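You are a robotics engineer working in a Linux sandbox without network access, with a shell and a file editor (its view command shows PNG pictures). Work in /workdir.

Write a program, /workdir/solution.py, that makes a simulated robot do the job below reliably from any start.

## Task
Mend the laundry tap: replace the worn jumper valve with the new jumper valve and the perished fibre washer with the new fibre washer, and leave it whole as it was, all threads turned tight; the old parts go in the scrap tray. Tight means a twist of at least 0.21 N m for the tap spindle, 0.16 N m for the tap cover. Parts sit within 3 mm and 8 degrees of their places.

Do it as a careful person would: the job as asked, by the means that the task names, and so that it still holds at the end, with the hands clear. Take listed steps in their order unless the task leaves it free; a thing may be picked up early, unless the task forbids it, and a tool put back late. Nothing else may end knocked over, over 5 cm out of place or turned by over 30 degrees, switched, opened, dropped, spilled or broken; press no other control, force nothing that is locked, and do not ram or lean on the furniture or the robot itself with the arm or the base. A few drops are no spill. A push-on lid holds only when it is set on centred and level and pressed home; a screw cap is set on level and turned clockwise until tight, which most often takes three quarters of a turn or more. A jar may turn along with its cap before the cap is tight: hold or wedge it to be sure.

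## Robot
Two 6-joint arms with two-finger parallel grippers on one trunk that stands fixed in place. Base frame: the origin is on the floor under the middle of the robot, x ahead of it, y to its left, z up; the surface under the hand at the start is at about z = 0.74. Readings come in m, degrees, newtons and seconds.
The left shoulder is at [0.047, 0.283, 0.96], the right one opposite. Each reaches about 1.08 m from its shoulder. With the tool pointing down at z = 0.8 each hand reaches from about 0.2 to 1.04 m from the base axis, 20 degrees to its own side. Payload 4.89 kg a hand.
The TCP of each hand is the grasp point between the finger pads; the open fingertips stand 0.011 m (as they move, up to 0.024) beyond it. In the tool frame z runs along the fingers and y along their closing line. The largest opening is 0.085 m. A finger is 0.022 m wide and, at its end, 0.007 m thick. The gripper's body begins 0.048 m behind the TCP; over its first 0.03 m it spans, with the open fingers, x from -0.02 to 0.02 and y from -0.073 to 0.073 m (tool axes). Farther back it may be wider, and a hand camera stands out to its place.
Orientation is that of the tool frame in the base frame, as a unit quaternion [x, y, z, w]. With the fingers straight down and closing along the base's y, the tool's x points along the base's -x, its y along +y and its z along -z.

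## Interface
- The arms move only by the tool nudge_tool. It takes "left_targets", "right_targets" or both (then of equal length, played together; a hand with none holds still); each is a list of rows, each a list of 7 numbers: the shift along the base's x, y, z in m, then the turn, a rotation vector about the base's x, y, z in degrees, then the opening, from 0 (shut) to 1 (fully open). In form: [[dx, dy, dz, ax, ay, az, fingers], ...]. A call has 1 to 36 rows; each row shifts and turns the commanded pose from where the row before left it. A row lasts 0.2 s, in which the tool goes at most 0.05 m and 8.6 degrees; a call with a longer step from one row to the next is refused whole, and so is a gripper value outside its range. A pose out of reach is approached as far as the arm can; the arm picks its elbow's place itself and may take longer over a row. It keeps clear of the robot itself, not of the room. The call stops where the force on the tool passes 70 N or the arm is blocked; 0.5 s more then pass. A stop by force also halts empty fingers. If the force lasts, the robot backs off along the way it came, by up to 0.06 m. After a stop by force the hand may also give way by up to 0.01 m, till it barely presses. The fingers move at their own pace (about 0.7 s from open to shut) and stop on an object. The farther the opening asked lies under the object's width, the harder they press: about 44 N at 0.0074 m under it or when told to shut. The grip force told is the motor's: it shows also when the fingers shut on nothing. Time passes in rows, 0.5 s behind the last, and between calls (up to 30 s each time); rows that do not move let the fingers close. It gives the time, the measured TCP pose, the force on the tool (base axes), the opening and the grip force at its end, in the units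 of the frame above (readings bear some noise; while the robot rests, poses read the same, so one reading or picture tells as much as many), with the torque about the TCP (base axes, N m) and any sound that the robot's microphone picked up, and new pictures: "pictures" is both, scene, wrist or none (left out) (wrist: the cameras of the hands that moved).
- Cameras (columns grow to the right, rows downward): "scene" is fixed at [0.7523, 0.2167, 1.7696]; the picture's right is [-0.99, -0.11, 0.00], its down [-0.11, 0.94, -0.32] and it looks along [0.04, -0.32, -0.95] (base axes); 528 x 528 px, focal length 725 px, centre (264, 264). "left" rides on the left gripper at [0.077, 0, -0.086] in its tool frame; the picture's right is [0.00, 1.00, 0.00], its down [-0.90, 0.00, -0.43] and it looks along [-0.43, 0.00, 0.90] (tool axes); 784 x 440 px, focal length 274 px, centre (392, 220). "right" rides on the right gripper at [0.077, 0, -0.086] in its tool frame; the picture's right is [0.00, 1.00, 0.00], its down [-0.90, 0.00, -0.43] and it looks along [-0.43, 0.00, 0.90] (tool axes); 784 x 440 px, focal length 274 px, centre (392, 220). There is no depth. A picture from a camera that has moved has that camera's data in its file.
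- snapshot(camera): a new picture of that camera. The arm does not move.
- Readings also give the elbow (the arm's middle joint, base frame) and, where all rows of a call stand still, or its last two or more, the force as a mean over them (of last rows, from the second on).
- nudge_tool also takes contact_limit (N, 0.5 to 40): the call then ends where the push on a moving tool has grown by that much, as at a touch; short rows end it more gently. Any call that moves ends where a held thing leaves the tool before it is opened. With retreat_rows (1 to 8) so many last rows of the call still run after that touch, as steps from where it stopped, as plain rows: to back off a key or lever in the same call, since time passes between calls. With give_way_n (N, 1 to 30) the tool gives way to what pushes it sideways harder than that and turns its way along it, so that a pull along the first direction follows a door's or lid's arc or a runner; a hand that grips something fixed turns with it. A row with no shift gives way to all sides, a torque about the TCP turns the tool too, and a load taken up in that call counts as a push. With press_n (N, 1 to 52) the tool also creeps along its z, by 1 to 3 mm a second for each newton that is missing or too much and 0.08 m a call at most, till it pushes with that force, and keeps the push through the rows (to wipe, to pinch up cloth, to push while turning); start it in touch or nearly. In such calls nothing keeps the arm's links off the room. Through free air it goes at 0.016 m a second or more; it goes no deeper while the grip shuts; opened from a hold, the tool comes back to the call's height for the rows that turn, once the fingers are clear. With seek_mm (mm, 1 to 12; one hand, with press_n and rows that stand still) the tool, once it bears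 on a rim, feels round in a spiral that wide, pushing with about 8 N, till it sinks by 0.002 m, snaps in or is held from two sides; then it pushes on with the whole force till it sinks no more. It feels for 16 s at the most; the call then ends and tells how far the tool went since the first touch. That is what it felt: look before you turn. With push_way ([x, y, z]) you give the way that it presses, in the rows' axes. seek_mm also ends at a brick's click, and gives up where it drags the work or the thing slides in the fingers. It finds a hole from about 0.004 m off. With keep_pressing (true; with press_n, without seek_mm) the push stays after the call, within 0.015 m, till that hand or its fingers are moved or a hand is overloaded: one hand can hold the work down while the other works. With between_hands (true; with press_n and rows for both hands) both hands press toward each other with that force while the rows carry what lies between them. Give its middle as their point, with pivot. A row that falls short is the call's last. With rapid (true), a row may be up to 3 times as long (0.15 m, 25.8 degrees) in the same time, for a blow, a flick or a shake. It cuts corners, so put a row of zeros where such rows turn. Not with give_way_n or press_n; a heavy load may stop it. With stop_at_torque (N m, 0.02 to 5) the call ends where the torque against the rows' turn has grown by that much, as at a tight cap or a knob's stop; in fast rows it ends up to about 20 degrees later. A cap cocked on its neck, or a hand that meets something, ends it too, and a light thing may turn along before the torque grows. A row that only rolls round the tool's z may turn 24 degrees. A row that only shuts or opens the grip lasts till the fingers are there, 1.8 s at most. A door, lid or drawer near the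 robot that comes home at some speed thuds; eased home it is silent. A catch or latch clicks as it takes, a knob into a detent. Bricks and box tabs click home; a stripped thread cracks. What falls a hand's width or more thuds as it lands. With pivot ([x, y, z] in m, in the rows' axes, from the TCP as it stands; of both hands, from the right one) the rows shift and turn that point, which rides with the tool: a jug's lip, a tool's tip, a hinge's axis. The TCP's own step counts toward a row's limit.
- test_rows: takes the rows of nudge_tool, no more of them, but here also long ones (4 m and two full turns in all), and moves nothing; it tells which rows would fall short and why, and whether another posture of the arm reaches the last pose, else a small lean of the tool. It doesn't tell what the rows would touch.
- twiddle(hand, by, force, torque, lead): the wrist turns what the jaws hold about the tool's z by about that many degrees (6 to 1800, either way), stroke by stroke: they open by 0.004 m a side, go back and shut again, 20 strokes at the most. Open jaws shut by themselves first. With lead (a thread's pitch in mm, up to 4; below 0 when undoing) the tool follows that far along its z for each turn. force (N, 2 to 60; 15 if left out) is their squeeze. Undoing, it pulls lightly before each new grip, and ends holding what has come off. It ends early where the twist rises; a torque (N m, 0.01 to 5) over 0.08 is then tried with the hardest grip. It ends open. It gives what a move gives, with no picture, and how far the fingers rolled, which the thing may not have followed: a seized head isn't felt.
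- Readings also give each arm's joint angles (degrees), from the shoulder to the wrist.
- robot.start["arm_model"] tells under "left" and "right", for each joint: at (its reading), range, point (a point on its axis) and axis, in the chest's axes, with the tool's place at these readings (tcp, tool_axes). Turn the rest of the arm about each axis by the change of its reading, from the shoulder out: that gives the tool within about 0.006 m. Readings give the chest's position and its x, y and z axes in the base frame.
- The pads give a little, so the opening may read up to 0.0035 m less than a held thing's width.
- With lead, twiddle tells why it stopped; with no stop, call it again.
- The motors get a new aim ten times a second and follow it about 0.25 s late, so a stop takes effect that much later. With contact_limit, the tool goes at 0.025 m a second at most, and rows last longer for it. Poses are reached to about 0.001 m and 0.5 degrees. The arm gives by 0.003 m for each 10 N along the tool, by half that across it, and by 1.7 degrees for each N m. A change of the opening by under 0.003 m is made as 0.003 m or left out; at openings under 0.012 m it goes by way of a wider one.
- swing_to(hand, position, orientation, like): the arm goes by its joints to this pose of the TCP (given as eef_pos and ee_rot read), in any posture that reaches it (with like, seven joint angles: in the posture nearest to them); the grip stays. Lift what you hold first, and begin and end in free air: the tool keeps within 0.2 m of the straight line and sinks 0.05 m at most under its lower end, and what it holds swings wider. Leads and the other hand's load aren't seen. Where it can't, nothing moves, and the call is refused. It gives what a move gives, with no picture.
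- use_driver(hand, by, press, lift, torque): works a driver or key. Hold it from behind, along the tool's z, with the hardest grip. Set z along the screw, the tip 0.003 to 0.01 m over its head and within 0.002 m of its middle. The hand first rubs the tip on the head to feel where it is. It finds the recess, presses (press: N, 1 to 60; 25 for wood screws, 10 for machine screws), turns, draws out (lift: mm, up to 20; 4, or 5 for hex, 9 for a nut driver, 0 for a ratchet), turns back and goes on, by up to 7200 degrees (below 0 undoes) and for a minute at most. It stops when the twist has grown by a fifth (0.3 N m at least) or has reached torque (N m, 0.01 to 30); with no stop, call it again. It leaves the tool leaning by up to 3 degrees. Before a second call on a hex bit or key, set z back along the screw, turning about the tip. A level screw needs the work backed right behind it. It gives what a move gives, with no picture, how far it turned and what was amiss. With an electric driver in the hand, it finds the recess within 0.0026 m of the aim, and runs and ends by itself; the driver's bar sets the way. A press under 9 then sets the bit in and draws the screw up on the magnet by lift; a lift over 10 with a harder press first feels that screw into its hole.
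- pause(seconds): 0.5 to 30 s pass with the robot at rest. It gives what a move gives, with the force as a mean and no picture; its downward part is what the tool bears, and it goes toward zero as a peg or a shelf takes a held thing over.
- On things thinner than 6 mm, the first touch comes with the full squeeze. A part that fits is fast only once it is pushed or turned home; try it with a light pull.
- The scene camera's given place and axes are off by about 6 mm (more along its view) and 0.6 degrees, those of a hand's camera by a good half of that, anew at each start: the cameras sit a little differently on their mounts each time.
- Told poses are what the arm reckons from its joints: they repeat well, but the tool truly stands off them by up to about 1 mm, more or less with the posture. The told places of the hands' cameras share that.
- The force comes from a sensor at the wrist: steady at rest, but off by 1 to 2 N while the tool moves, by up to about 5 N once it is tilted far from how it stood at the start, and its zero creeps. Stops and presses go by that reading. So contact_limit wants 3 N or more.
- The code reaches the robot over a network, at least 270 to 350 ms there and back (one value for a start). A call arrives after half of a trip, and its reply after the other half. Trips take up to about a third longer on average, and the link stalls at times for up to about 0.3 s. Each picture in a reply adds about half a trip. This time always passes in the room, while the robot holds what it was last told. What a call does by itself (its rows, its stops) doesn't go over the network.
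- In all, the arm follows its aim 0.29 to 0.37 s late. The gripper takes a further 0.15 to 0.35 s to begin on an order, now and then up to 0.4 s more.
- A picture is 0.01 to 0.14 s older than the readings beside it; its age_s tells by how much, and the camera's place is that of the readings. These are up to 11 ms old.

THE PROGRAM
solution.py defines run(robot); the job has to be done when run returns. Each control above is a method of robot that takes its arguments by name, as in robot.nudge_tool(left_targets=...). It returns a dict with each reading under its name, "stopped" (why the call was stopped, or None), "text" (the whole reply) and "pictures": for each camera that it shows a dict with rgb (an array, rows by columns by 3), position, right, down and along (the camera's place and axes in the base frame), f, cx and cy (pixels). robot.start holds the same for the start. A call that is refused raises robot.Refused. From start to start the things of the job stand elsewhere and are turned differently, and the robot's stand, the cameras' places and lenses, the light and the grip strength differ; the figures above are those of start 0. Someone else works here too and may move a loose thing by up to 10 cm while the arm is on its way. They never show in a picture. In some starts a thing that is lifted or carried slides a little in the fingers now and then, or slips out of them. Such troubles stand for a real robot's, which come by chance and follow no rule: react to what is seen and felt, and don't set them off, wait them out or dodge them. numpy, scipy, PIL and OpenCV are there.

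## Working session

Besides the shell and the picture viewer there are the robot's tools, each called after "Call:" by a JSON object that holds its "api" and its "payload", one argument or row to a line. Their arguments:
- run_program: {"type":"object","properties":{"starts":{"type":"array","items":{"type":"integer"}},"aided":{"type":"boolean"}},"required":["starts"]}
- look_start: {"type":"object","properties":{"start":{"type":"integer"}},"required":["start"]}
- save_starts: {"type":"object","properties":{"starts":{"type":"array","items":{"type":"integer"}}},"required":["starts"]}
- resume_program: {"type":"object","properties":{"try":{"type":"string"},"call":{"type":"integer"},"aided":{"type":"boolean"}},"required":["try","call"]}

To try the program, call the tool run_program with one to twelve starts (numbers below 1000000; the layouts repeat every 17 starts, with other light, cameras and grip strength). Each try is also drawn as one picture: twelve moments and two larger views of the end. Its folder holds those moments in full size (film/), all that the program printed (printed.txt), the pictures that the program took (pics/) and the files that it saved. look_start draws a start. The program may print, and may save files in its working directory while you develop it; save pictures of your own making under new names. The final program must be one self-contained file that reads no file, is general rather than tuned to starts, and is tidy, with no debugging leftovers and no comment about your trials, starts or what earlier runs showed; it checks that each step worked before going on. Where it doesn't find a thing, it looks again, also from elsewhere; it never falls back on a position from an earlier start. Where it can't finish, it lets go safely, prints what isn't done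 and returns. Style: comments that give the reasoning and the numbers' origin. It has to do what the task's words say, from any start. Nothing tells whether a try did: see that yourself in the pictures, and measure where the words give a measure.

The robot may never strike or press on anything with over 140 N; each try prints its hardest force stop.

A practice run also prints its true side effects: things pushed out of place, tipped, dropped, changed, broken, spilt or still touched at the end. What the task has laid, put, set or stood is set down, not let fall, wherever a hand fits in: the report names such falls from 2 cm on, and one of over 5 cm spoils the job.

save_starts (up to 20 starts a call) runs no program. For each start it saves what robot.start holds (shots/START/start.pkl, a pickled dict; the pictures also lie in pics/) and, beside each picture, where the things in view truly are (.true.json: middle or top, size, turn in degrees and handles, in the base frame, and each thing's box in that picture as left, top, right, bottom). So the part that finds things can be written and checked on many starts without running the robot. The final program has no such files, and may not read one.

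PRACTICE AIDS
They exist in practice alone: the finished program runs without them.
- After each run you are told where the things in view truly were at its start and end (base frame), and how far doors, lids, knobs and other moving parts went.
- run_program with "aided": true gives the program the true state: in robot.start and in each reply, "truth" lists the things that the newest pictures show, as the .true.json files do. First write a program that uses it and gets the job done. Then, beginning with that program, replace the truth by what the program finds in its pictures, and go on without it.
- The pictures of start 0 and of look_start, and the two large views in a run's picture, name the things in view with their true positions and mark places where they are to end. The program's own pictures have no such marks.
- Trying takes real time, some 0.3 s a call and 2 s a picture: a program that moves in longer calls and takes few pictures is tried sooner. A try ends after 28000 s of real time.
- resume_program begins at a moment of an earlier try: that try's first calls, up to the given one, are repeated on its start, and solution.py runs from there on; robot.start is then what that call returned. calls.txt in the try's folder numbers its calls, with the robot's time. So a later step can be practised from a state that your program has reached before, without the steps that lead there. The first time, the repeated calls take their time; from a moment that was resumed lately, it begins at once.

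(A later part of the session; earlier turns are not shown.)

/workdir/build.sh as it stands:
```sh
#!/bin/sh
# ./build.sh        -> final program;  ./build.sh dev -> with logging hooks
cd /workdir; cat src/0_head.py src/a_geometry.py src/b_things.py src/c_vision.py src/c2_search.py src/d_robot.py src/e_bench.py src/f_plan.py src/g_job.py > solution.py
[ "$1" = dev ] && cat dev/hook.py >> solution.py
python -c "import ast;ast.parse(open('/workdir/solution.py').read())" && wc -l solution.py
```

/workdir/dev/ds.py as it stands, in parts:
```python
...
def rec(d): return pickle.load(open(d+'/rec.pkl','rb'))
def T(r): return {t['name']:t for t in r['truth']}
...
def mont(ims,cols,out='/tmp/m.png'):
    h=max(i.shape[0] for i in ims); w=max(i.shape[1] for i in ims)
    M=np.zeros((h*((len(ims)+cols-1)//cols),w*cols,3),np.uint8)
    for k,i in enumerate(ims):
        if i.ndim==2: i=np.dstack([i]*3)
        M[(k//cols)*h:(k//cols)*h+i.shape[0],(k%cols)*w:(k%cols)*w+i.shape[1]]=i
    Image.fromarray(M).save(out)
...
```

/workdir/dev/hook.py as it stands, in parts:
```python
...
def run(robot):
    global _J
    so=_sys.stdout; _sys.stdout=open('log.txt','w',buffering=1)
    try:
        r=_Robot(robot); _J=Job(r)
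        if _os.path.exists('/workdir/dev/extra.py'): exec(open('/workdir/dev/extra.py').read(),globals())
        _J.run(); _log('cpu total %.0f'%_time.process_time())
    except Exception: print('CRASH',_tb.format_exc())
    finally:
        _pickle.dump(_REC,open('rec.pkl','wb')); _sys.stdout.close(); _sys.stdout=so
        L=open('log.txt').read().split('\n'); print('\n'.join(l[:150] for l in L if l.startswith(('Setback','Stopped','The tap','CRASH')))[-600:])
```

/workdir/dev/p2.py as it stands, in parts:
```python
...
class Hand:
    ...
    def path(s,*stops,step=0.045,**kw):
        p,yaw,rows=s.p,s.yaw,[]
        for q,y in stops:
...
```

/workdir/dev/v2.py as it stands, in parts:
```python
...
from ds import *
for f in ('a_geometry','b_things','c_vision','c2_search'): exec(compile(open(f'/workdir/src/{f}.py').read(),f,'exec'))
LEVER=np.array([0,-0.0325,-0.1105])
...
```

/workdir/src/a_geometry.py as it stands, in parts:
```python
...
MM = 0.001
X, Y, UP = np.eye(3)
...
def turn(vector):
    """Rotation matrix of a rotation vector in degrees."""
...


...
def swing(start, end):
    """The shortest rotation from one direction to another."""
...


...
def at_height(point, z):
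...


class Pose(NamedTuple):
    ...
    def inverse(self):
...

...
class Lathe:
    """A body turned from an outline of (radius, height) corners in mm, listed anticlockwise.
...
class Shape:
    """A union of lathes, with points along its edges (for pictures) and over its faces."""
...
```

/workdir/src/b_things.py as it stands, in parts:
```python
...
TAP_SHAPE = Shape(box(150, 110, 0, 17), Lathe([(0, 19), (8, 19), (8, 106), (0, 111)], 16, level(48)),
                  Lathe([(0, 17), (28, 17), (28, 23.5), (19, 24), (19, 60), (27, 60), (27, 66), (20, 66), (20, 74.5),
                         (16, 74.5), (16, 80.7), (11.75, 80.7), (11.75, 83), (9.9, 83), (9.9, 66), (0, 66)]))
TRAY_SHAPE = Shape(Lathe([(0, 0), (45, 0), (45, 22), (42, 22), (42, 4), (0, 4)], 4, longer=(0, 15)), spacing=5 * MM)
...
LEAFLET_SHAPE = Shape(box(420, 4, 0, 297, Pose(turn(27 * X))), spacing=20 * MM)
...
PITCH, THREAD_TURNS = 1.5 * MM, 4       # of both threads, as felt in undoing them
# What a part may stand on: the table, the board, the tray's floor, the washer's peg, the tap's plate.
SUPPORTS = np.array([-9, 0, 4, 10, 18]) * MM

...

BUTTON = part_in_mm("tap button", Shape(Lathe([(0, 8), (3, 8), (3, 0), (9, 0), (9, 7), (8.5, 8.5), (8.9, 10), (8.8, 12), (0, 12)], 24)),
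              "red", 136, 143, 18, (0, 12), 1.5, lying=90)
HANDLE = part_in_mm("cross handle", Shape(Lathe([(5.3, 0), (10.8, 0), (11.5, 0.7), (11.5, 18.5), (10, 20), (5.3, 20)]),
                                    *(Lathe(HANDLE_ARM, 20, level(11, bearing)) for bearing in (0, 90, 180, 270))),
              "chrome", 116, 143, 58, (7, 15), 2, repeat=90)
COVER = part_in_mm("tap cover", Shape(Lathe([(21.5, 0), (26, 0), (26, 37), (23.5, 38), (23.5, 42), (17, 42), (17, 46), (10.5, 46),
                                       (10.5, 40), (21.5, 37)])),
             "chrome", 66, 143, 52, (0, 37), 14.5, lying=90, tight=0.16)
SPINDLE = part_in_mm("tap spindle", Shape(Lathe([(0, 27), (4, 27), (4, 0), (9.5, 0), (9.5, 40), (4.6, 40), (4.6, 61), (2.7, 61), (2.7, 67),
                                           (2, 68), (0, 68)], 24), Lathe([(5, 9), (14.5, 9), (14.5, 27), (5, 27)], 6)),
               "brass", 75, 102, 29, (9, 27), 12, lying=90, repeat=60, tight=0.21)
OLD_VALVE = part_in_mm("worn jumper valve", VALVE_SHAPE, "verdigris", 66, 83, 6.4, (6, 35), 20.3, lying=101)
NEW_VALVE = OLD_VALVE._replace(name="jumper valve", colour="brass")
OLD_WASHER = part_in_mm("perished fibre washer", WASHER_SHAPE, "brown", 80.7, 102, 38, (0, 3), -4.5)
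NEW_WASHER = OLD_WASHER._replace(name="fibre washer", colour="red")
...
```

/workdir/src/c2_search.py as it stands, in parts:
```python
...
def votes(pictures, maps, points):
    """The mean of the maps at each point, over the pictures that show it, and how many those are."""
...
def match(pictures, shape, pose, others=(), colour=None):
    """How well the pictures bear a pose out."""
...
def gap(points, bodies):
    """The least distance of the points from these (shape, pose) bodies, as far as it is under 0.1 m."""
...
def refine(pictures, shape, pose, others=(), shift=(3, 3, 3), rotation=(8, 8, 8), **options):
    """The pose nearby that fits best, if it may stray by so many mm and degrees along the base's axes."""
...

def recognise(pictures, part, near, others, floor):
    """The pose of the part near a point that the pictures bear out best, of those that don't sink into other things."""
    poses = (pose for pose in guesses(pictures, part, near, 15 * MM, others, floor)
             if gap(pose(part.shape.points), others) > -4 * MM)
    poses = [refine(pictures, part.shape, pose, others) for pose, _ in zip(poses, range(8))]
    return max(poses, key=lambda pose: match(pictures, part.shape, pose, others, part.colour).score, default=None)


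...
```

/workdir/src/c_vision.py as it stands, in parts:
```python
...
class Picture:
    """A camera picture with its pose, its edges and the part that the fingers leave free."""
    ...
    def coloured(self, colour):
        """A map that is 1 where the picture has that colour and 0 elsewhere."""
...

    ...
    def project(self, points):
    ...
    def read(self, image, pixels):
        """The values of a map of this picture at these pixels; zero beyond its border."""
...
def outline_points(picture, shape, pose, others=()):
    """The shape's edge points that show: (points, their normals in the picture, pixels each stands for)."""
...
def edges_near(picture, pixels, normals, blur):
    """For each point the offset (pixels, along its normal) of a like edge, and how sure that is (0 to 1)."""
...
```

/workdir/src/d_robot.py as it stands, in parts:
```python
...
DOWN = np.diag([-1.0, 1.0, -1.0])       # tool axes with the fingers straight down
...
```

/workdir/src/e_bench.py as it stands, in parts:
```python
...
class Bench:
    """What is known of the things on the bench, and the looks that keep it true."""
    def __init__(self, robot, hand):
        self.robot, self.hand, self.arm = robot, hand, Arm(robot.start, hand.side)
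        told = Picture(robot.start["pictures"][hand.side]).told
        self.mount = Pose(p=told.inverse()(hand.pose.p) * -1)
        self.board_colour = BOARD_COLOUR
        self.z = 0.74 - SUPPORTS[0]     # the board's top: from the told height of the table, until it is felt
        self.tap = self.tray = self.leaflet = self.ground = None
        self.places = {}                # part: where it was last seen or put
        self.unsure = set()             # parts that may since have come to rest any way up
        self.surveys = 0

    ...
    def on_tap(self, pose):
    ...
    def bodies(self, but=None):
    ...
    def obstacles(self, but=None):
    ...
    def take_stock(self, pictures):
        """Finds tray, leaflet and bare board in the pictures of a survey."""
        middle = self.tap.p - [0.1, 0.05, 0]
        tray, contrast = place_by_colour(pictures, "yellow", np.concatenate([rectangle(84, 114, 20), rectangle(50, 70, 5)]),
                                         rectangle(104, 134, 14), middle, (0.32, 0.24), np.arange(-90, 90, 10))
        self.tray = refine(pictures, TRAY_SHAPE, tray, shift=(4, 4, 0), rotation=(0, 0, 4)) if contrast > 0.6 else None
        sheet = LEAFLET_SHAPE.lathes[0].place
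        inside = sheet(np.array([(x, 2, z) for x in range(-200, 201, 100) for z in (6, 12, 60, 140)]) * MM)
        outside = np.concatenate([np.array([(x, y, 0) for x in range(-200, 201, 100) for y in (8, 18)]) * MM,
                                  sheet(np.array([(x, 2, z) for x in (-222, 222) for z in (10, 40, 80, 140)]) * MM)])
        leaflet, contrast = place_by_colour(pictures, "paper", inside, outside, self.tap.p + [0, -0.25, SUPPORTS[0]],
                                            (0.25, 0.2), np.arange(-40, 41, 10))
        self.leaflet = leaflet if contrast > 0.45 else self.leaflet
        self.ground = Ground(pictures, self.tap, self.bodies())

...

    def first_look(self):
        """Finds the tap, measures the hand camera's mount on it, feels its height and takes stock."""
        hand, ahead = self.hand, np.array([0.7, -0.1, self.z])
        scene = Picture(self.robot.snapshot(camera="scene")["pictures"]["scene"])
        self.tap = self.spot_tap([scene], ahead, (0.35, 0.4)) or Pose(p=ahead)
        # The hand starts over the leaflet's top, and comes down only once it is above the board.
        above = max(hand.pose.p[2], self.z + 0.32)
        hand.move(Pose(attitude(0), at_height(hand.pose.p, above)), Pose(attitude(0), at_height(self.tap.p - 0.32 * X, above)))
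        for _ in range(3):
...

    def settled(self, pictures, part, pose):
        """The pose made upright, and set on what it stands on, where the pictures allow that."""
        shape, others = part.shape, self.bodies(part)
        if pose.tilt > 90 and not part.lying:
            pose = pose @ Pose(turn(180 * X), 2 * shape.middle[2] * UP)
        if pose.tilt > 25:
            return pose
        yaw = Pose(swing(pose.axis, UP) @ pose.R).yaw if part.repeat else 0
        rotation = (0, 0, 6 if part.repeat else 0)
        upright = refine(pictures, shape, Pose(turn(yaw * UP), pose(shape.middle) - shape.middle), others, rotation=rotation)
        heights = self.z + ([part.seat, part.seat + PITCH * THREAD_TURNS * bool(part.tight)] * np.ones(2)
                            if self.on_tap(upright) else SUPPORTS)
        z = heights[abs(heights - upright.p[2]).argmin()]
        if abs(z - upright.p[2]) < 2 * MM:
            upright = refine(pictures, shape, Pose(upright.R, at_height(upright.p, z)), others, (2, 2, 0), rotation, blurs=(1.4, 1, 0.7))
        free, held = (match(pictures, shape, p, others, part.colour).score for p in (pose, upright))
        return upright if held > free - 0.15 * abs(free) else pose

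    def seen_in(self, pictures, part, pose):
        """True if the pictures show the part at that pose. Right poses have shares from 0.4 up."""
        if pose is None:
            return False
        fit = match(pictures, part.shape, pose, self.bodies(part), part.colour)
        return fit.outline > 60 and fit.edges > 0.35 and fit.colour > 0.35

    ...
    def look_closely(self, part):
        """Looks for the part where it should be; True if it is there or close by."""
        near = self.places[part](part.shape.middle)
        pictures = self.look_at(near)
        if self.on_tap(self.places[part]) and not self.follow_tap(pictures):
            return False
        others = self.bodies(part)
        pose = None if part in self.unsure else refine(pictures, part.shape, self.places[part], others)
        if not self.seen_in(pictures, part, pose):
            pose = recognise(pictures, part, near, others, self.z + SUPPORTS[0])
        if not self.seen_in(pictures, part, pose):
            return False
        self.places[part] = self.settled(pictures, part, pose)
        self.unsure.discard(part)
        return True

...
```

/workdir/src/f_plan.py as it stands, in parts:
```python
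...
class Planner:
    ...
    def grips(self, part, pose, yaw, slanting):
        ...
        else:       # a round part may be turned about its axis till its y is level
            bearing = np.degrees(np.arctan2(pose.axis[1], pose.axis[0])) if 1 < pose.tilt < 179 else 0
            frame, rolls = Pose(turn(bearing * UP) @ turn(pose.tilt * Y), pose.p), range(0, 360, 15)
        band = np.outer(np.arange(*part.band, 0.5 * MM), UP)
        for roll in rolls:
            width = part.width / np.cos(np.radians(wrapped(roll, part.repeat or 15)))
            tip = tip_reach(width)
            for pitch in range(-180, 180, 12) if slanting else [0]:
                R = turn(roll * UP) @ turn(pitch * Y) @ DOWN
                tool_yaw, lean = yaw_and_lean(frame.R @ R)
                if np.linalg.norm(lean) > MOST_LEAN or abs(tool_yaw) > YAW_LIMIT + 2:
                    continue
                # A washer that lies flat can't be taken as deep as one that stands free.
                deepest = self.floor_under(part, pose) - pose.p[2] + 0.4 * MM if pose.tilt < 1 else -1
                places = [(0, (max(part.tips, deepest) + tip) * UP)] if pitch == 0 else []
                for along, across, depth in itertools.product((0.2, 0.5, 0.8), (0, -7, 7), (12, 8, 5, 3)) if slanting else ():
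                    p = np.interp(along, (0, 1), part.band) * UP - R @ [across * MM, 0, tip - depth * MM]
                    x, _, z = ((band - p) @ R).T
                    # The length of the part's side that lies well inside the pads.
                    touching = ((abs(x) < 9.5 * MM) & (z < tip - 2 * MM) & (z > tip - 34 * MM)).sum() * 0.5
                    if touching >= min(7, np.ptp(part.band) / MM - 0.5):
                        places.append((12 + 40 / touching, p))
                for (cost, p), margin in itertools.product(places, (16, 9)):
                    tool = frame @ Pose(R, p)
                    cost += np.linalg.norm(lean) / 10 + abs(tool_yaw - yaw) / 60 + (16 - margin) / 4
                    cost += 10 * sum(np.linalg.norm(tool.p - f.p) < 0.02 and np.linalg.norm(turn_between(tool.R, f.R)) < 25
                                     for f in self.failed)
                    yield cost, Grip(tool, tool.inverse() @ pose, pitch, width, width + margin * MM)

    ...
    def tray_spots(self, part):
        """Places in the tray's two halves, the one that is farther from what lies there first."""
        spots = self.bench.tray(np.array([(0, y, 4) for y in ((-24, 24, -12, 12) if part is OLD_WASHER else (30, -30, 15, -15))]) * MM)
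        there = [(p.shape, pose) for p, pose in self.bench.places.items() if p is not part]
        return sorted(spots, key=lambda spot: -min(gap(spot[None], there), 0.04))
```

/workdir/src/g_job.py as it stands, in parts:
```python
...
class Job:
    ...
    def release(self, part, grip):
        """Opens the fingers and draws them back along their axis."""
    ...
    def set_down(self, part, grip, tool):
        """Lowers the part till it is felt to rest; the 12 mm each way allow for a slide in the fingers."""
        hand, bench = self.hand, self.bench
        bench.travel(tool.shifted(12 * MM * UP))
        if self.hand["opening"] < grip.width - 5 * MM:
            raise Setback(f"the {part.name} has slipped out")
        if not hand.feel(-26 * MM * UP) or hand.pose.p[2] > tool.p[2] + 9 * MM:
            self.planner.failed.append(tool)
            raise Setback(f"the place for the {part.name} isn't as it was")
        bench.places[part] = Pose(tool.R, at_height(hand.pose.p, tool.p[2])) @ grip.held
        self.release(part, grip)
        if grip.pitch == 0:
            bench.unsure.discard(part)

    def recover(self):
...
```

```bash
cd /workdir; sed -n 15,95p runs/027_start9/log.txt | cut -c1-200; cat > dev/v3.py <<'E'
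import sys,time,os; sys.path.insert(0,'/workdir/dev')
from ds import *
for f in ('a_geometry','b_things','c_vision','c2_search','d_robot','e_bench','f_plan'): exec(compile(open(f'/workdir/src/{f}.py').read(),f,'exec'))
PARTS={p.name:p for p in (BUTTON,HANDLE,COVER,SPINDLE,OLD_VALVE,NEW_VALVE,OLD_WASHER,NEW_WASHER)}
class Run:
    def __init__(s,d):
        s.d=d=glob.glob('/workdir/runs/'+d)[0]; s.R=rec(d)
        fs=sorted(f for f in glob.glob(d+'/pics/*.png') if not os.path.basename(f).startswith('000_'))
        assert len(fs)==len(s.R),(len(fs),len(s.R))
        for r,f in zip(s.R,fs): r['file']=f
        last=s.R[-1]; s.mount=Pose(*last['mount']); s.bc=last['bc']
    def pic(s,r):
        if isinstance(r,int): r=s.R[r]
        p=dict(r['pic'],rgb=np.array(Image.open(r['file']).convert('RGB')))
        if r['cam']=='scene': return Picture(p)
        return Picture(p,s.mount,Pose(Rotation.from_quat(r['R']).as_matrix(),np.array(r['p'])),r['w'],s.bc)
    def groups(s):
        G=[]
        for i,r in enumerate(s.R):
            if G and G[-1][0]==r['tag'] and G[-1][1]==r['part'] and (len(G[-1][3])<3 or 'survey' in r['tag'] or r['tag']=='first_look'): G[-1][3].append(i)
            else: G.append((r['tag'],r['part'],r['t'],[i]))
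        return G
    def at(s,t):
        "the group of pictures that ends last before time t"
        return [g for g in s.groups() if s.R[g[3][-1]]['t']<=t+0.05][-1][3]
    def pics(s,idx): return [s.pic(i) for i in idx]
    def truth(s,idx):
        t={}
        for i in idx: t.update(T(s.R[i]))
        return t
    def bench(s,i):
        r=s.R[i]; b=Bench.__new__(Bench); b.mount=s.mount; b.board_colour=s.bc
        r2=next(q for q in s.R[i:] if q['places'])
        b.tap=Pose(*r2['tap']); b.z=b.tap.p[2]; b.tray=r2['tray'] and Pose(*r2['tray']); b.leaflet=None; b.ground=None
        b.places={PARTS[k]:Pose(*v) for k,v in r2['places'].items()}; b.unsure=set(); return b
def overlay(p,shape,pose,others=(),half=None,out=300,raw=False):
    c=pose(shape.middle); u,v=p.project(c); half=half or int(shape.radius*1.25*p.f/p.camera.inverse()(c)[2])+6; sc=out/2/half
    M=np.array([[sc,0,-(u-half)*sc],[0,sc,-(v-half)*sc]]); im=cv2.warpAffine(p.rgb,M,(out,out),flags=cv2.INTER_CUBIC)
    if raw: return im
    pts,n,l=outline_points(p,shape,pose,others)
    if len(pts):
        px=p.project(pose(pts)); o,s=edges_near(p,px,n,0.8)
        for q,k in zip(px*sc+M[:,2],s): cv2.circle(im,(int(q[0]*8),int(q[1]*8)),8,(0,255,0) if k>0.35 else (255,0,255),-1,cv2.LINE_AA,3)
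    return im
def label(im,t): cv2.putText(im,t,(2,11),0,0.38,(255,255,255),1,cv2.LINE_AA); return im
np.set_printoptions(precision=2,suppress=True,linewidth=200)
E
cat > /tmp/a.py <<'E'
exec(open('/workdir/dev/v3.py').read())
r=Run('027_start0'); idx=r.at(119); P=r.pics(idx); b=r.bench(idx[0]); t=r.truth(idx)['tap button']
pose=Pose(p=at_height(np.array(t['centre']),b.z))
pose=refine(P,BUTTON.shape,pose,shift=(3,3,0),rotation=(0,0,0))
fr=refine(P,BUTTON.shape,pose)
mont([overlay(p,BUTTON.shape,pose,raw=True) for p in P]+[overlay(p,BUTTON.shape,pose) for p in P]+[overlay(p,BUTTON.shape,fr) for p in P],3)
E
python /tmp/a.py
```

```text
  59.9    seen? False jumper valve [333.05 0.23 795.86 0.99] at [-300.1 -129.4 26.2] tilt 150 yaw 151 ERR [-160.3 66.3 13.8] true tilt 101
  59.9    seen? False jumper valve [454.45 0.16 859.51 0.69] at [-375.4 17.6 101.3] tilt 146 yaw -61 ERR [-249.1 226.8 89.6] true tilt 101
  59.9 search jumper valve True cpu 5.9
  59.9 ===== put_aside tap button
  84.6    follow [-0.2 -0.4] 0.2 0.44
  84.6    seen? True tap button [530.36 0.45 2365.12 0.88] at [0.6 -0.7 135.3] tilt 7 yaw 4 ERR [0.5 -0.1 -0.6] true tilt 0
  84.6    seen? True tap button [530.36 0.45 2365.12 0.88] at [0.6 -0.7 135.3] tilt 7 yaw 4 ERR [0.5 -0.1 -0.6] true tilt 0
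  84.6 found tap button at [0.6 -0.7 135.3] tilt 7 yaw 4 ERR [0.5 -0.1 -0.6] true tilt 0 cpu 0.8
  84.6 plan grip [-6.6 6.6 161.3] yaw -40 lean [-6 -4] pitch 0 open 34 place [-156.0 9.0 27.0] yaw 0 lean [0 0] cpu 21.1
 109.5    drift 0.0
 115.9    feel False [-6.4 6.3 161.5] yaw -41 F [0.5 -0.2 0.6] Tz 0.00 w 34.3
 117.7    closed [-6.3 6.5 161.5] yaw -41 F [0.9 0.4 0.4] Tz 0.03 w 18.0
 119.4    sent {'contact_limit': 12} the force on the tool changed by as much as was a [-6.4 6.8 163.0] yaw -41 F [0.6 0.0 0.2] Tz -0.01 w 18.0 ['heard: pop']
 119.4    feel True [-6.4 6.8 163.0] yaw -41 F [0.6 0.0 0.2] Tz -0.01 w 18.0
Setback: the tap button doesn't come free
 119.4 recover [-6.4 6.8 163.0] yaw -41 F [0.6 0.0 0.2] Tz -0.01 w 18.0
 123.6    feel False [-9.1 9.8 191.0] yaw -41 F [0.2 -0.2 -0.2] Tz 0.00 w 29.5
 137.0    follow [-0.1 -0.2] 0.3 0.44
 137.0    seen? True tap button [585.01 0.45 2398.32 0.91] at [-0.2 -1.1 136.6] tilt 8 yaw 0 ERR [0.3 -0.2 -1.3] true tilt 0
 137.0 found tap button at [-0.2 -1.1 136.6] tilt 8 yaw 0 ERR [0.3 -0.2 -1.3] true tilt 0 cpu 3.0
 137.0 plan grip [0.2 2.5 161.9] yaw 84 lean [-8 1] pitch 0 open 34 place [-149.0 9.0 25.5] yaw 0 lean [0 0] cpu 0.7
 143.6    drift 1.1
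 147.6    feel False [1.1 2.2 161.6] yaw 85 F [0.2 -0.4 0.6] Tz 0.01 w 34.3
 153.0    closed [0.3 2.4 162.0] yaw 84 F [0.2 -0.5 0.3] Tz 0.00 w 18.0
 154.6    feel False [0.0 2.5 172.9] yaw 84 F [0.0 -0.5 0.1] Tz -0.01 w 18.0
 160.2    feel True [-149.1 8.7 25.7] yaw 0 F [0.6 -0.5 0.4] Tz 0.02 w 18.0
 173.2    seen? True tap button [482.45 0.59 1534.12 0.68] at [-147.9 7.3 -1.7] tilt 11 yaw -85 ERR [0.7 0.4 -1.7] true tilt 0
 173.2    seen? True tap button [482.45 0.59 1534.12 0.68] at [-147.9 7.3 -1.7] tilt 11 yaw -85 ERR [0.7 0.4 -1.7] true tilt 0
 173.2 found tap button at [-147.9 7.3 -1.7] tilt 11 yaw -85 ERR [0.7 0.4 -1.7] true tilt 0 cpu 0.3
 173.2 plan grip [-146.8 11.9 23.3] yaw 61 lean [-10 3] pitch 0 open 34 place [-149.0 9.0 25.5] yaw 0 lean [0 0] cpu 0.5
 179.0    drift 1.5
 182.0    feel True [-146.3 12.3 25.4] yaw 61 F [0.2 -0.5 0.9] Tz 0.00 w 34.1
 185.0    closed [-147.1 12.3 26.0] yaw 61 F [-0.4 0.1 2.4] Tz -0.01 w 18.0
 187.3    feel False [-147.7 12.2 50.9] yaw 61 F [0.3 -0.2 -0.1] Tz -0.02 w 17.5
 193.0    feel True [-148.5 8.6 27.9] yaw 0 F [0.8 -0.1 1.3] Tz 0.02 w 17.5
 206.1    seen? True tap button [489.43 0.61 1532.04 0.68] at [-147.3 7.5 -1.7] tilt 12 yaw -146 ERR [0.4 -0.3 -1.7] true tilt 0
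 206.1    seen? True tap button [489.43 0.61 1532.04 0.68] at [-147.3 7.5 -1.7] tilt 12 yaw -146 ERR [0.4 -0.3 -1.7] true tilt 0
 206.1 found tap button at [-147.3 7.5 -1.7] tilt 12 yaw -146 ERR [0.4 -0.3 -1.7] true tilt 0 cpu 0.3
 206.1 plan grip [-145.7 12.6 23.3] yaw 72 lean [-11 4] pitch 0 open 34 place [-149.0 9.0 25.5] yaw 0 lean [0 0] cpu 0.5
 212.1    drift 1.1
 218.5    feel False [-145.2 12.9 24.5] yaw 72 F [-0.3 0.3 2.3] Tz 0.01 w 34.3
 224.0    closed [-145.5 12.2 25.3] yaw 72 F [0.3 0.4 15.3] Tz -0.02 w 17.5
 226.5    feel False [-147.0 12.0 44.4] yaw 72 F [0.5 -0.5 -0.3] Tz -0.02 w 17.5
 232.4    feel True [-148.4 9.1 27.5] yaw 0 F [0.3 -0.4 1.3] Tz 0.01 w 17.5
 245.3    seen? True tap button [485.09 0.57 1536.26 0.68] at [-146.5 7.5 -1.7] tilt 11 yaw 144 ERR [1.0 -0.4 -1.7] true tilt 0
 245.3    seen? True tap button [485.09 0.57 1536.26 0.68] at [-146.5 7.5 -1.7] tilt 11 yaw 144 ERR [1.0 -0.4 -1.7] true tilt 0
 245.3 found tap button at [-146.5 7.5 -1.7] tilt 11 yaw 144 ERR [1.0 -0.4 -1.7] true tilt 0 cpu 0.3
 245.3 plan grip [-145.7 12.4 23.3] yaw 65 lean [-11 2] pitch 0 open 34 place [-149.0 9.0 25.5] yaw 0 lean [0 0] cpu 0.5
 251.1    drift inf
Setback: the tap button is no longer where it was
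 251.1 recover [-144.5 17.0 44.5] yaw 65 F [0.7 -0.2 0.6] Tz -0.01 w 34.3
 255.9    feel False [-143.7 22.0 74.4] yaw 65 F [0.3 -0.3 0.1] Tz -0.01 w 46.3
 270.2    seen? False tap button [481.34 0.01 1546.05 0.00] at [-147.1 5.2 -1.2] tilt 10 yaw 144 ERR [-44.5 -49.8 -1.2] true tilt 0
 270.2    seen? False tap button [374.29 0.02 1283.72 0.00] at [-153.5 -9.2 0.9] tilt 74 yaw 75 ERR [-49.8 -59.6 -3.4] true tilt 0
 294.2 stock tray ('[0.560 -0.248 0.749]', 0) leaflet ('[0.828 -0.424 0.740]', 10) cpu 2.6
 294.2    seen? False tap button [375.92 0.65 676.01 0.02] at [-267.3 51.8 5.5] tilt 15 yaw -60 ERR [-163.9 -5.3 5.4] true tilt 0
 294.2    seen? False tap button [189.87 0.27 115.91 1.00] at [250.2 -45.1 134.3] tilt 110 yaw 66 ERR [350.2 -106.2 126.3] true tilt 0
 294.2    seen? True tap button [409.46 0.52 704.76 0.36] at [-102.8 56.1 -0.3] tilt 5 yaw -60 ERR [0.0 -0.1 -0.2] true tilt 0
 294.2    seen? False tap button [385.00 0.60 661.34 0.01] at [-267.4 52.3 4.9] tilt 16 yaw -60 ERR [-163.8 -4.9 4.7] true tilt 0
 294.2 search tap button True cpu 5.5
 311.4    seen? True tap button [404.39 0.70 942.19 0.67] at [-102.2 55.4 -3.1] tilt 6 yaw -60 ERR [0.1 0.0 -3.0] true tilt 0
 311.4 found tap button at [-102.4 56.5 -3.1] tilt 0 yaw 0 ERR [0.0 0.5 -3.0] true tilt 0 cpu 11.2
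 311.4 ===== put_aside cross handle
 321.3    follow [-0.1 -0.1] 0.4 0.42
 321.3    seen? True cross handle [2050.50 0.41 8545.30 0.97] at [0.1 0.3 115.9] tilt 0 yaw 0 ERR [0.6 0.2 -0.0] true tilt 0
 321.3    seen? True cross handle [2050.50 0.41 8545.30 0.97] at [0.1 0.3 115.9] tilt 0 yaw 0 ERR [0.6 0.2 -0.0] true tilt 0
 321.3 found cross handle at [0.3 0.2 116.0] tilt 0 yaw 0 ERR [0.6 0.2 0.1] true tilt 0 cpu 1.0
 321.3 plan grip [0.3 0.2 137.0] yaw 0 lean [0 0] pitch 0 open 74 place [-140.0 -81.0 21.0] yaw 0 lean [0 0] cpu 0.0
 325.5    drift 0.0
 328.5    feel False [1.1 0.2 137.8] yaw 0 F [0.6 0.0 1.0] Tz 0.00 w 74.4
 334.6    closed [0.8 0.2 138.1] yaw 0 F [1.1 0.1 0.4] Tz -0.01 w 58.1
 337.4    feel False [0.7 0.2 169.6] yaw 0 F [0.8 -0.3 -0.3] Tz -0.01 w 58.1
 342.3    feel True [-139.7 -80.5 22.1] yaw -0 F [0.4 -0.2 1.6] Tz 0.01 w 58.1
 355.4    seen? True cross handle [1731.33 0.39 6489.12 0.84] at [-140.7 -80.9 -1.1] tilt 0 yaw -0 ERR [0.7 0.0 -1.0] true tilt 0
 355.4    seen? True cross handle [1731.33 0.39 6489.12 0.84] at [-140.7 -80.9 -1.1] tilt 0 yaw -0 ERR [0.7 0.0 -1.0] true tilt 0
 355.4 found cross handle at [-140.7 -80.9 -0.0] tilt 0 yaw -1 ERR [0.7 0.1 0.1] true tilt 0 cpu 0.5
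 355.4 ===== put_aside tap cover
 365.3    follow [-0.1 -0.1] 0.7 0.40
 365.3    seen? True tap cover [3180.62 0.48 17933.79 0.69] at [-0.0 -0.1 66.4] tilt 0 yaw -4 ERR [0.3 -0.0 0.5] true tilt 0
 365.3    seen? True tap cover [3180.62 0.48 17933.79 0.69] at [-0.0 -0.1 66.4] tilt 0 yaw -4 ERR [0.3 -0.0 0.5] true tilt 0
 365.3 found tap cover at [-0.1 0.0 66.0] tilt 0 yaw -0 ERR [0.3 0.0 0.1] true tilt 0 cpu 1.0
```

View /tmp/m.png

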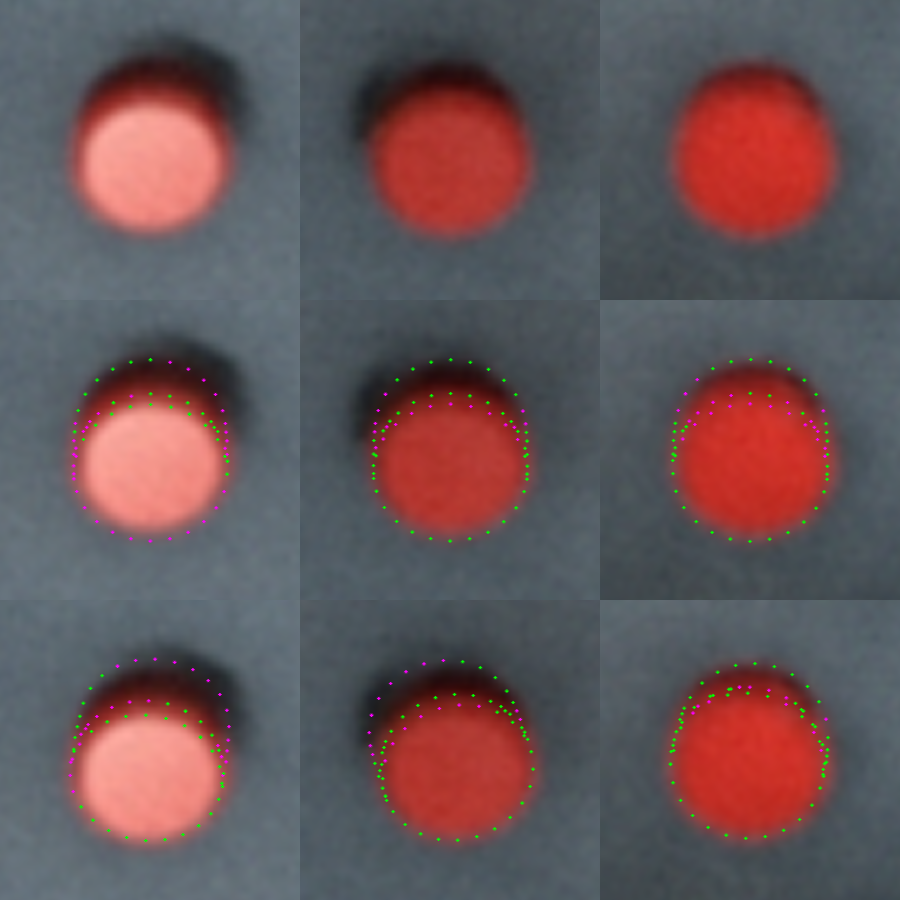

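```bash
cd /workdir; cat > /tmp/a.py <<'E'
exec(open('/workdir/dev/v3.py').read())
cases=[]
for d in ('027_start0','027_start9','027_start15'):
    r=Run(d); n=0
    for tag,part,t,idx in r.groups():
        if tag=='look_closely' and part=='tap button' and n<3:
            tr=r.truth(idx).get('tap button'); b=r.bench(idx[0])
            if tr is None: continue
            c=np.array(tr['centre']); pose=Pose(p=at_height(c,b.z+(0.136 if c[2]>0.85 else 0)))
            cases.append((r.pics(idx),pose,b.bodies(BUTTON))); n+=1
O={'now':BUTTON.shape.lathes[0].outline/MM,
 'plain':[(0,0),(9,0),(9,12),(0,12)],
 'plain8.6':[(0,0),(9,0),(8.6,12),(0,12)],
 'ch':[(0,0),(9,0),(9,11),(8,12),(0,12)],
 'round':[(0,0),(9,0),(9,9),(8.8,10.6),(8.2,12),(0,12)],
 'round2':[(0,0),(8.2,0),(8.8,1.4),(9,3),(9,9),(8.8,10.6),(8.2,12),(0,12)],
 'round3':[(0,0),(8.5,0),(9,1.4),(9,10.6),(8.5,12),(0,12)],
}
for k,o in O.items():
    sh=Shape(Lathe([tuple(a) for a in o],24)); out=[]
    for P,pose,others in cases:
        up=refine(P,sh,pose,others,shift=(3,3,0),rotation=(0,0,0)); fr=refine(P,sh,up,others)
        out.append((fr.tilt,(fr(sh.middle)-up(sh.middle))[2]/MM,match(P,sh,up,others).edges,match(P,sh,fr,others).edges))
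    print(k); print(np.array(out).T)
E
python /tmp/a.py
```

```text
now
[[ 6.56  9.03 10.67  7.13  8.13 10.34  7.75  7.06]
 [-0.37 -1.66 -1.61 -0.67  0.37 -1.87 -1.23 -1.2 ]
 [ 0.39  0.44  0.43  0.38  0.41  0.44  0.46  0.56]
 [ 0.45  0.56  0.56  0.45  0.45  0.6   0.54  0.63]]
plain
[[ 1.61 10.71 11.48  2.08  3.85 11.12  2.18 10.58]
 [-1.44 -2.21 -2.06 -1.55 -0.1  -2.34 -1.94 -1.76]
 [ 0.4   0.41  0.42  0.42  0.43  0.43  0.43  0.52]
 [ 0.52  0.57  0.58  0.61  0.49  0.6   0.65  0.62]]
plain8.6
[[ 5.82  7.59  9.3   6.77  6.86  9.07 10.    6.96]
 [-0.51 -1.5  -1.3  -0.72  0.52 -1.57 -0.76 -1.12]
 [ 0.44  0.47  0.49  0.37  0.42  0.51  0.48  0.59]
 [ 0.5   0.55  0.55  0.53  0.5   0.61  0.58  0.67]]
ch
[[ 2.01  6.94  6.9   2.57  3.21  6.44  3.75  2.76]
 [-0.1  -0.83 -0.74 -0.17  0.96 -1.08 -0.65 -1.18]
 [ 0.46  0.51  0.51  0.5   0.41  0.53  0.56  0.61]
 [ 0.47  0.55  0.55  0.51  0.47  0.59  0.6   0.7 ]]
round
[[ 4.07  3.73  3.54  6.92  7.42  3.18  8.13  4.68]
 [ 0.07 -0.69 -0.47 -0.2   0.87 -0.84 -0.41 -0.88]
 [ 0.46  0.57  0.59  0.46  0.41  0.61  0.59  0.68]
 [ 0.51  0.58  0.59  0.54  0.51  0.65  0.63  0.72]]
round2
[[ 3.43  2.03  1.68  5.3   4.9   2.03  5.04  4.78]
 [-0.13 -1.08 -0.93 -0.15  0.98 -1.22 -0.61 -1.32]
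 [ 0.48  0.55  0.57  0.51  0.43  0.57  0.58  0.6 ]
 [ 0.51  0.6   0.6   0.55  0.54  0.66  0.64  0.7 ]]
round3
[[ 6.05  4.8   5.17  7.11  5.67  6.84  6.86  6.41]
 [-0.51 -1.43 -1.25 -0.64  0.66 -1.54 -0.61 -1.45]
 [ 0.45  0.51  0.53  0.43  0.45  0.52  0.54  0.59]
 [ 0.49  0.61  0.6   0.54  0.52  0.66  0.64  0.72]]
```

```bash
cd /workdir; cat > /tmp/a.py <<'E'
exec(open('/workdir/dev/v3.py').read())
r=Run('027_start0'); G=r.groups(); print([(g[0],len(g[3])) for g in G[:4]], r.bc)
P=r.pics(G[1][3])
ims=[]
for p in P:
    im=p.rgb.copy(); m=p.coloured('paper')>0; im[m]=im[m]*0.5+np.array([0,127,0]); ims.append(cv2.resize(im,None,fx=0.62,fy=0.62,interpolation=cv2.INTER_AREA))
mont(ims,3)
E
python /tmp/a.py
```

```text
[('first_look', 1), ('first_look/survey', 8), ('first_look', 7), ('look_closely', 3)] [-0.19  0.05  4.61]
```

View /tmp/m.png

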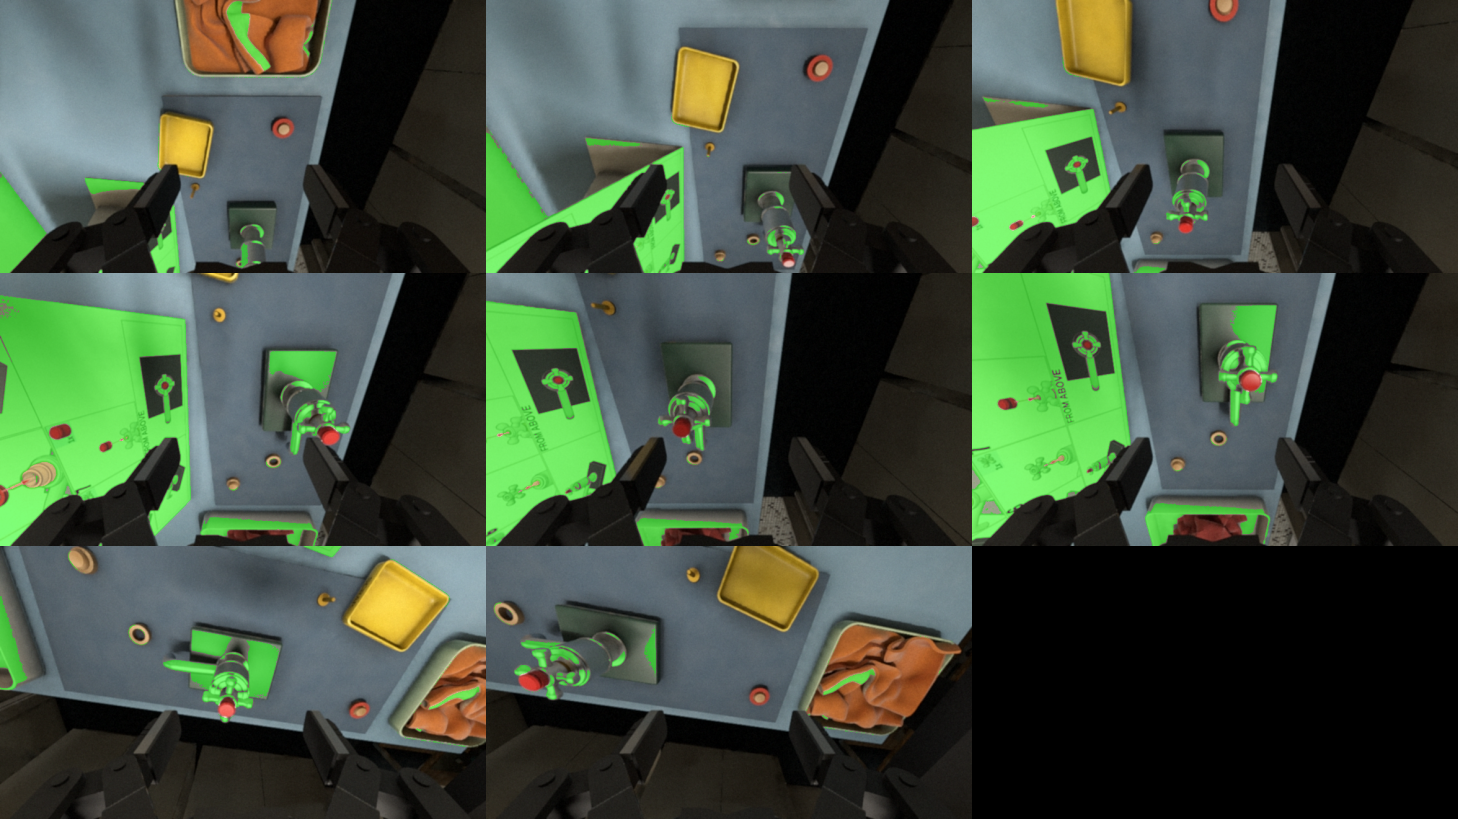

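```bash
cd /workdir; cat > /tmp/a.py <<'E'
exec(open('/workdir/dev/v3.py').read())
r=Run('027_start0'); G=r.groups()
P=r.pics(G[1][3]); maps=[p.coloured('paper') for p in P]
sheet = LEAFLET_SHAPE.lathes[0].place
inside = sheet(np.array([(x, 2, z) for x in range(-200, 201, 100) for z in (6, 12, 60, 140)]) * MM)
outside = np.concatenate([np.array([(x, y, 0) for x in range(-200, 201, 100) for y in (8, 18)]) * MM,
                                  sheet(np.array([(x, 2, z) for x in (-222, 222) for z in (10, 40, 80, 140)]) * MM)])
for pose in (Pose(turn(-6*UP),np.array([0.913,-0.278,0.74])),Pose(turn(30*UP),np.array([0.86,-0.326,0.74]))):
    for pts in (inside,outside):
        v,c=votes(P,maps,pose(pts)); print(v,c,v.mean())
E
python /tmp/a.py
```

```text
[1.   1.   1.   1.   1.   0.05 0.   1.   1.   1.   1.   1.   1.   1.   1.   0.   1.   1.   1.   0.  ] [6. 6. 3. 2. 6. 6. 5. 3. 4. 4. 3. 2. 2. 2. 1. 0. 1. 1. 1. 0.] 0.8023437
[0. 0. 0. 0. 0. 0. 0. 0. 0. 0. 0. 0. 0. 0. 0. 0. 0. 0.] [6.   6.   6.   6.   4.38 4.   3.   2.   1.   1.   5.   4.   3.78 2.   1.   1.   0.   0.  ] 0.0
[1.   0.95 0.33 1.   0.73 1.   1.   1.   0.75 0.5  0.94 1.   1.   1.   1.   1.   0.   0.   0.   0.  ] [4. 4. 3. 1. 5. 5. 4. 1. 4. 4. 4. 2. 4. 4. 2. 1. 3. 3. 1. 0.] 0.70956135
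[0.   0.   0.6  0.42 0.25 0.32 0.   0.   0.   0.   0.   0.   0.   0.   0.   0.   0.   0.  ] [4.   4.   5.   4.76 4.02 5.   4.   4.   3.   3.   4.   3.   2.   0.   3.   2.   2.   0.  ] 0.0882878
```

```bash
cd /workdir; python - <<'E'
import re
def sub(f,a,b):
    s=open(f).read(); assert s.count(a)==1,(f,a,s.count(a)); open(f,'w').write(s.replace(a,b))
sub('src/b_things.py',"(3, 0), (9, 0), (9, 7), (8.5, 8.5), (8.9, 10), (8.8, 12), (0, 12)]","(3, 0), (8.2, 0), (8.8, 1.4), (9, 3), (9, 9), (8.8, 10.6), (8.2, 12), (0, 12)]")
sub('src/b_things.py','''# What a part may stand on: the table, the board, the tray's floor, the washer's peg, the tap's plate.
SUPPORTS = np.array([-9, 0, 4, 10, 18]) * MM''','''TABLE, PEG = -9 * MM, 10 * MM           # the table's top and the shelf of the washer's peg, from the board
TRAY_FLOOR, PLATE = 4 * MM, 17 * MM     # from the undersides of tray and tap''')
s=open('src/e_bench.py').read().replace('SUPPORTS[0]','TABLE'); open('src/e_bench.py','w').write(s)
sub('src/e_bench.py','np.arange(-40, 41, 10))','np.arange(-32, 33, 4))')
a=s.index('    def settled('); b=s.index('    def seen_in(')
s=open('src/e_bench.py').read(); a=s.index('    def settled('); b=s.index('    def seen_in(')
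s=s[:a]+'''    def rests(self, part, pose):
        """The heights at which the part can stand upright there."""
        if self.on_tap(pose):
            return self.z + part.seat + np.array([0, PITCH * THREAD_TURNS * bool(part.tight)])
        for shape, under, top in ((TRAY_SHAPE, self.tray, TRAY_FLOOR), (TAP_SHAPE, self.tap, PLATE)):
            if under and gap(at_height(pose.p, under.p[2] + top / 2)[None], [(shape, under)]) < 0:
                return under.p[2:] + top
        return self.z + np.array([TABLE, 0, PEG])

    def settled(self, pictures, part, pose):
        """The pose made upright and set on what it stands on, unless it is seen to lean on something."""
        shape, others = part.shape, self.bodies(part)
        if pose.tilt > 90 and not part.lying:
            pose = pose @ Pose(turn(180 * X), 2 * shape.middle[2] * UP)
        if pose.tilt > 25:
            return pose
        yaw = Pose(swing(pose.axis, UP) @ pose.R).yaw if part.repeat else 0
        rotation = (0, 0, 6 if part.repeat else 0)
        upright = refine(pictures, shape, Pose(turn(yaw * UP), pose(shape.middle) - shape.middle), others, rotation=rotation)
        z = min(self.rests(part, upright), key=lambda z: abs(z - upright.p[2]))
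        if abs(z - upright.p[2]) < (2 if self.on_tap(upright) else 5) * MM:
            upright = refine(pictures, shape, Pose(upright.R, at_height(upright.p, z)), others, (2, 2, 0), rotation, blurs=(1.4, 1, 0.7))
        # On a small part a tilt of 10 degrees is only a pixel or two, so it takes a reason to believe in one.
        may_lean = part in self.unsure and gap(pose(shape.points), self.obstacles(part)) < 3 * MM
        free, held = (match(pictures, shape, p, others, part.colour).score for p in (pose, upright))
        return pose if may_lean and held < free - 0.2 * abs(free) else upright

'''+s[b:]
open('src/e_bench.py','w').write(s)
sub('src/e_bench.py','''        pose = None if part in self.unsure else refine(pictures, part.shape, self.places[part], others)
        if not self.seen_in(pictures, part, pose):
            pose = recognise(pictures, part, near, others, self.z + TABLE)
        if not self.seen_in(pictures, part, pose):
            return False
''','''        pose = refine(pictures, part.shape, self.places[part], others)
        if not self.seen_in(pictures, part, pose):
            self.unsure.add(part)
        if part in self.unsure:
            pose = recognise(pictures, part, near, others, self.z + TABLE, pose)
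            if not self.seen_in(pictures, part, pose):
                return False
''')
sub('src/c2_search.py','def recognise(pictures, part, near, others, floor):','def recognise(pictures, part, near, others, floor, *known):')
sub('src/c2_search.py',"for pose, _ in zip(poses, range(8))]\n    return max(poses,","for pose in itertools.islice(poses, 8)]\n    return max([*known, *poses],")
sub('src/f_plan.py',"R = turn(roll * UP) @ turn(pitch * Y) @ DOWN","R = turn((roll + 90) * UP) @ turn(pitch * Y) @ DOWN     # at no roll the fingers close along its x")
sub('src/f_plan.py',"places.append((12 + 40 / touching, p))","places.append((12 + 40 / touching + abs(across) / 4, p))")
sub('src/f_plan.py',"np.array([(0, y, 4) for y in ((-24, 24, -12, 12) if part is OLD_WASHER else (30, -30, 15, -15))]) * MM)","np.outer((-24, 24, -12, 12) if part is OLD_WASHER else (30, -30, 15, -15), Y) * MM + TRAY_FLOOR * UP)")
sub('src/g_job.py',"""            self.release(part, grip)
        bench.unsure.discard(part)
""","""            self.release(part, grip)
        if part in self.fastened:
            bench.unsure.discard(part)
""")
E
./build.sh dev
```

```text
1612 solution.py
```

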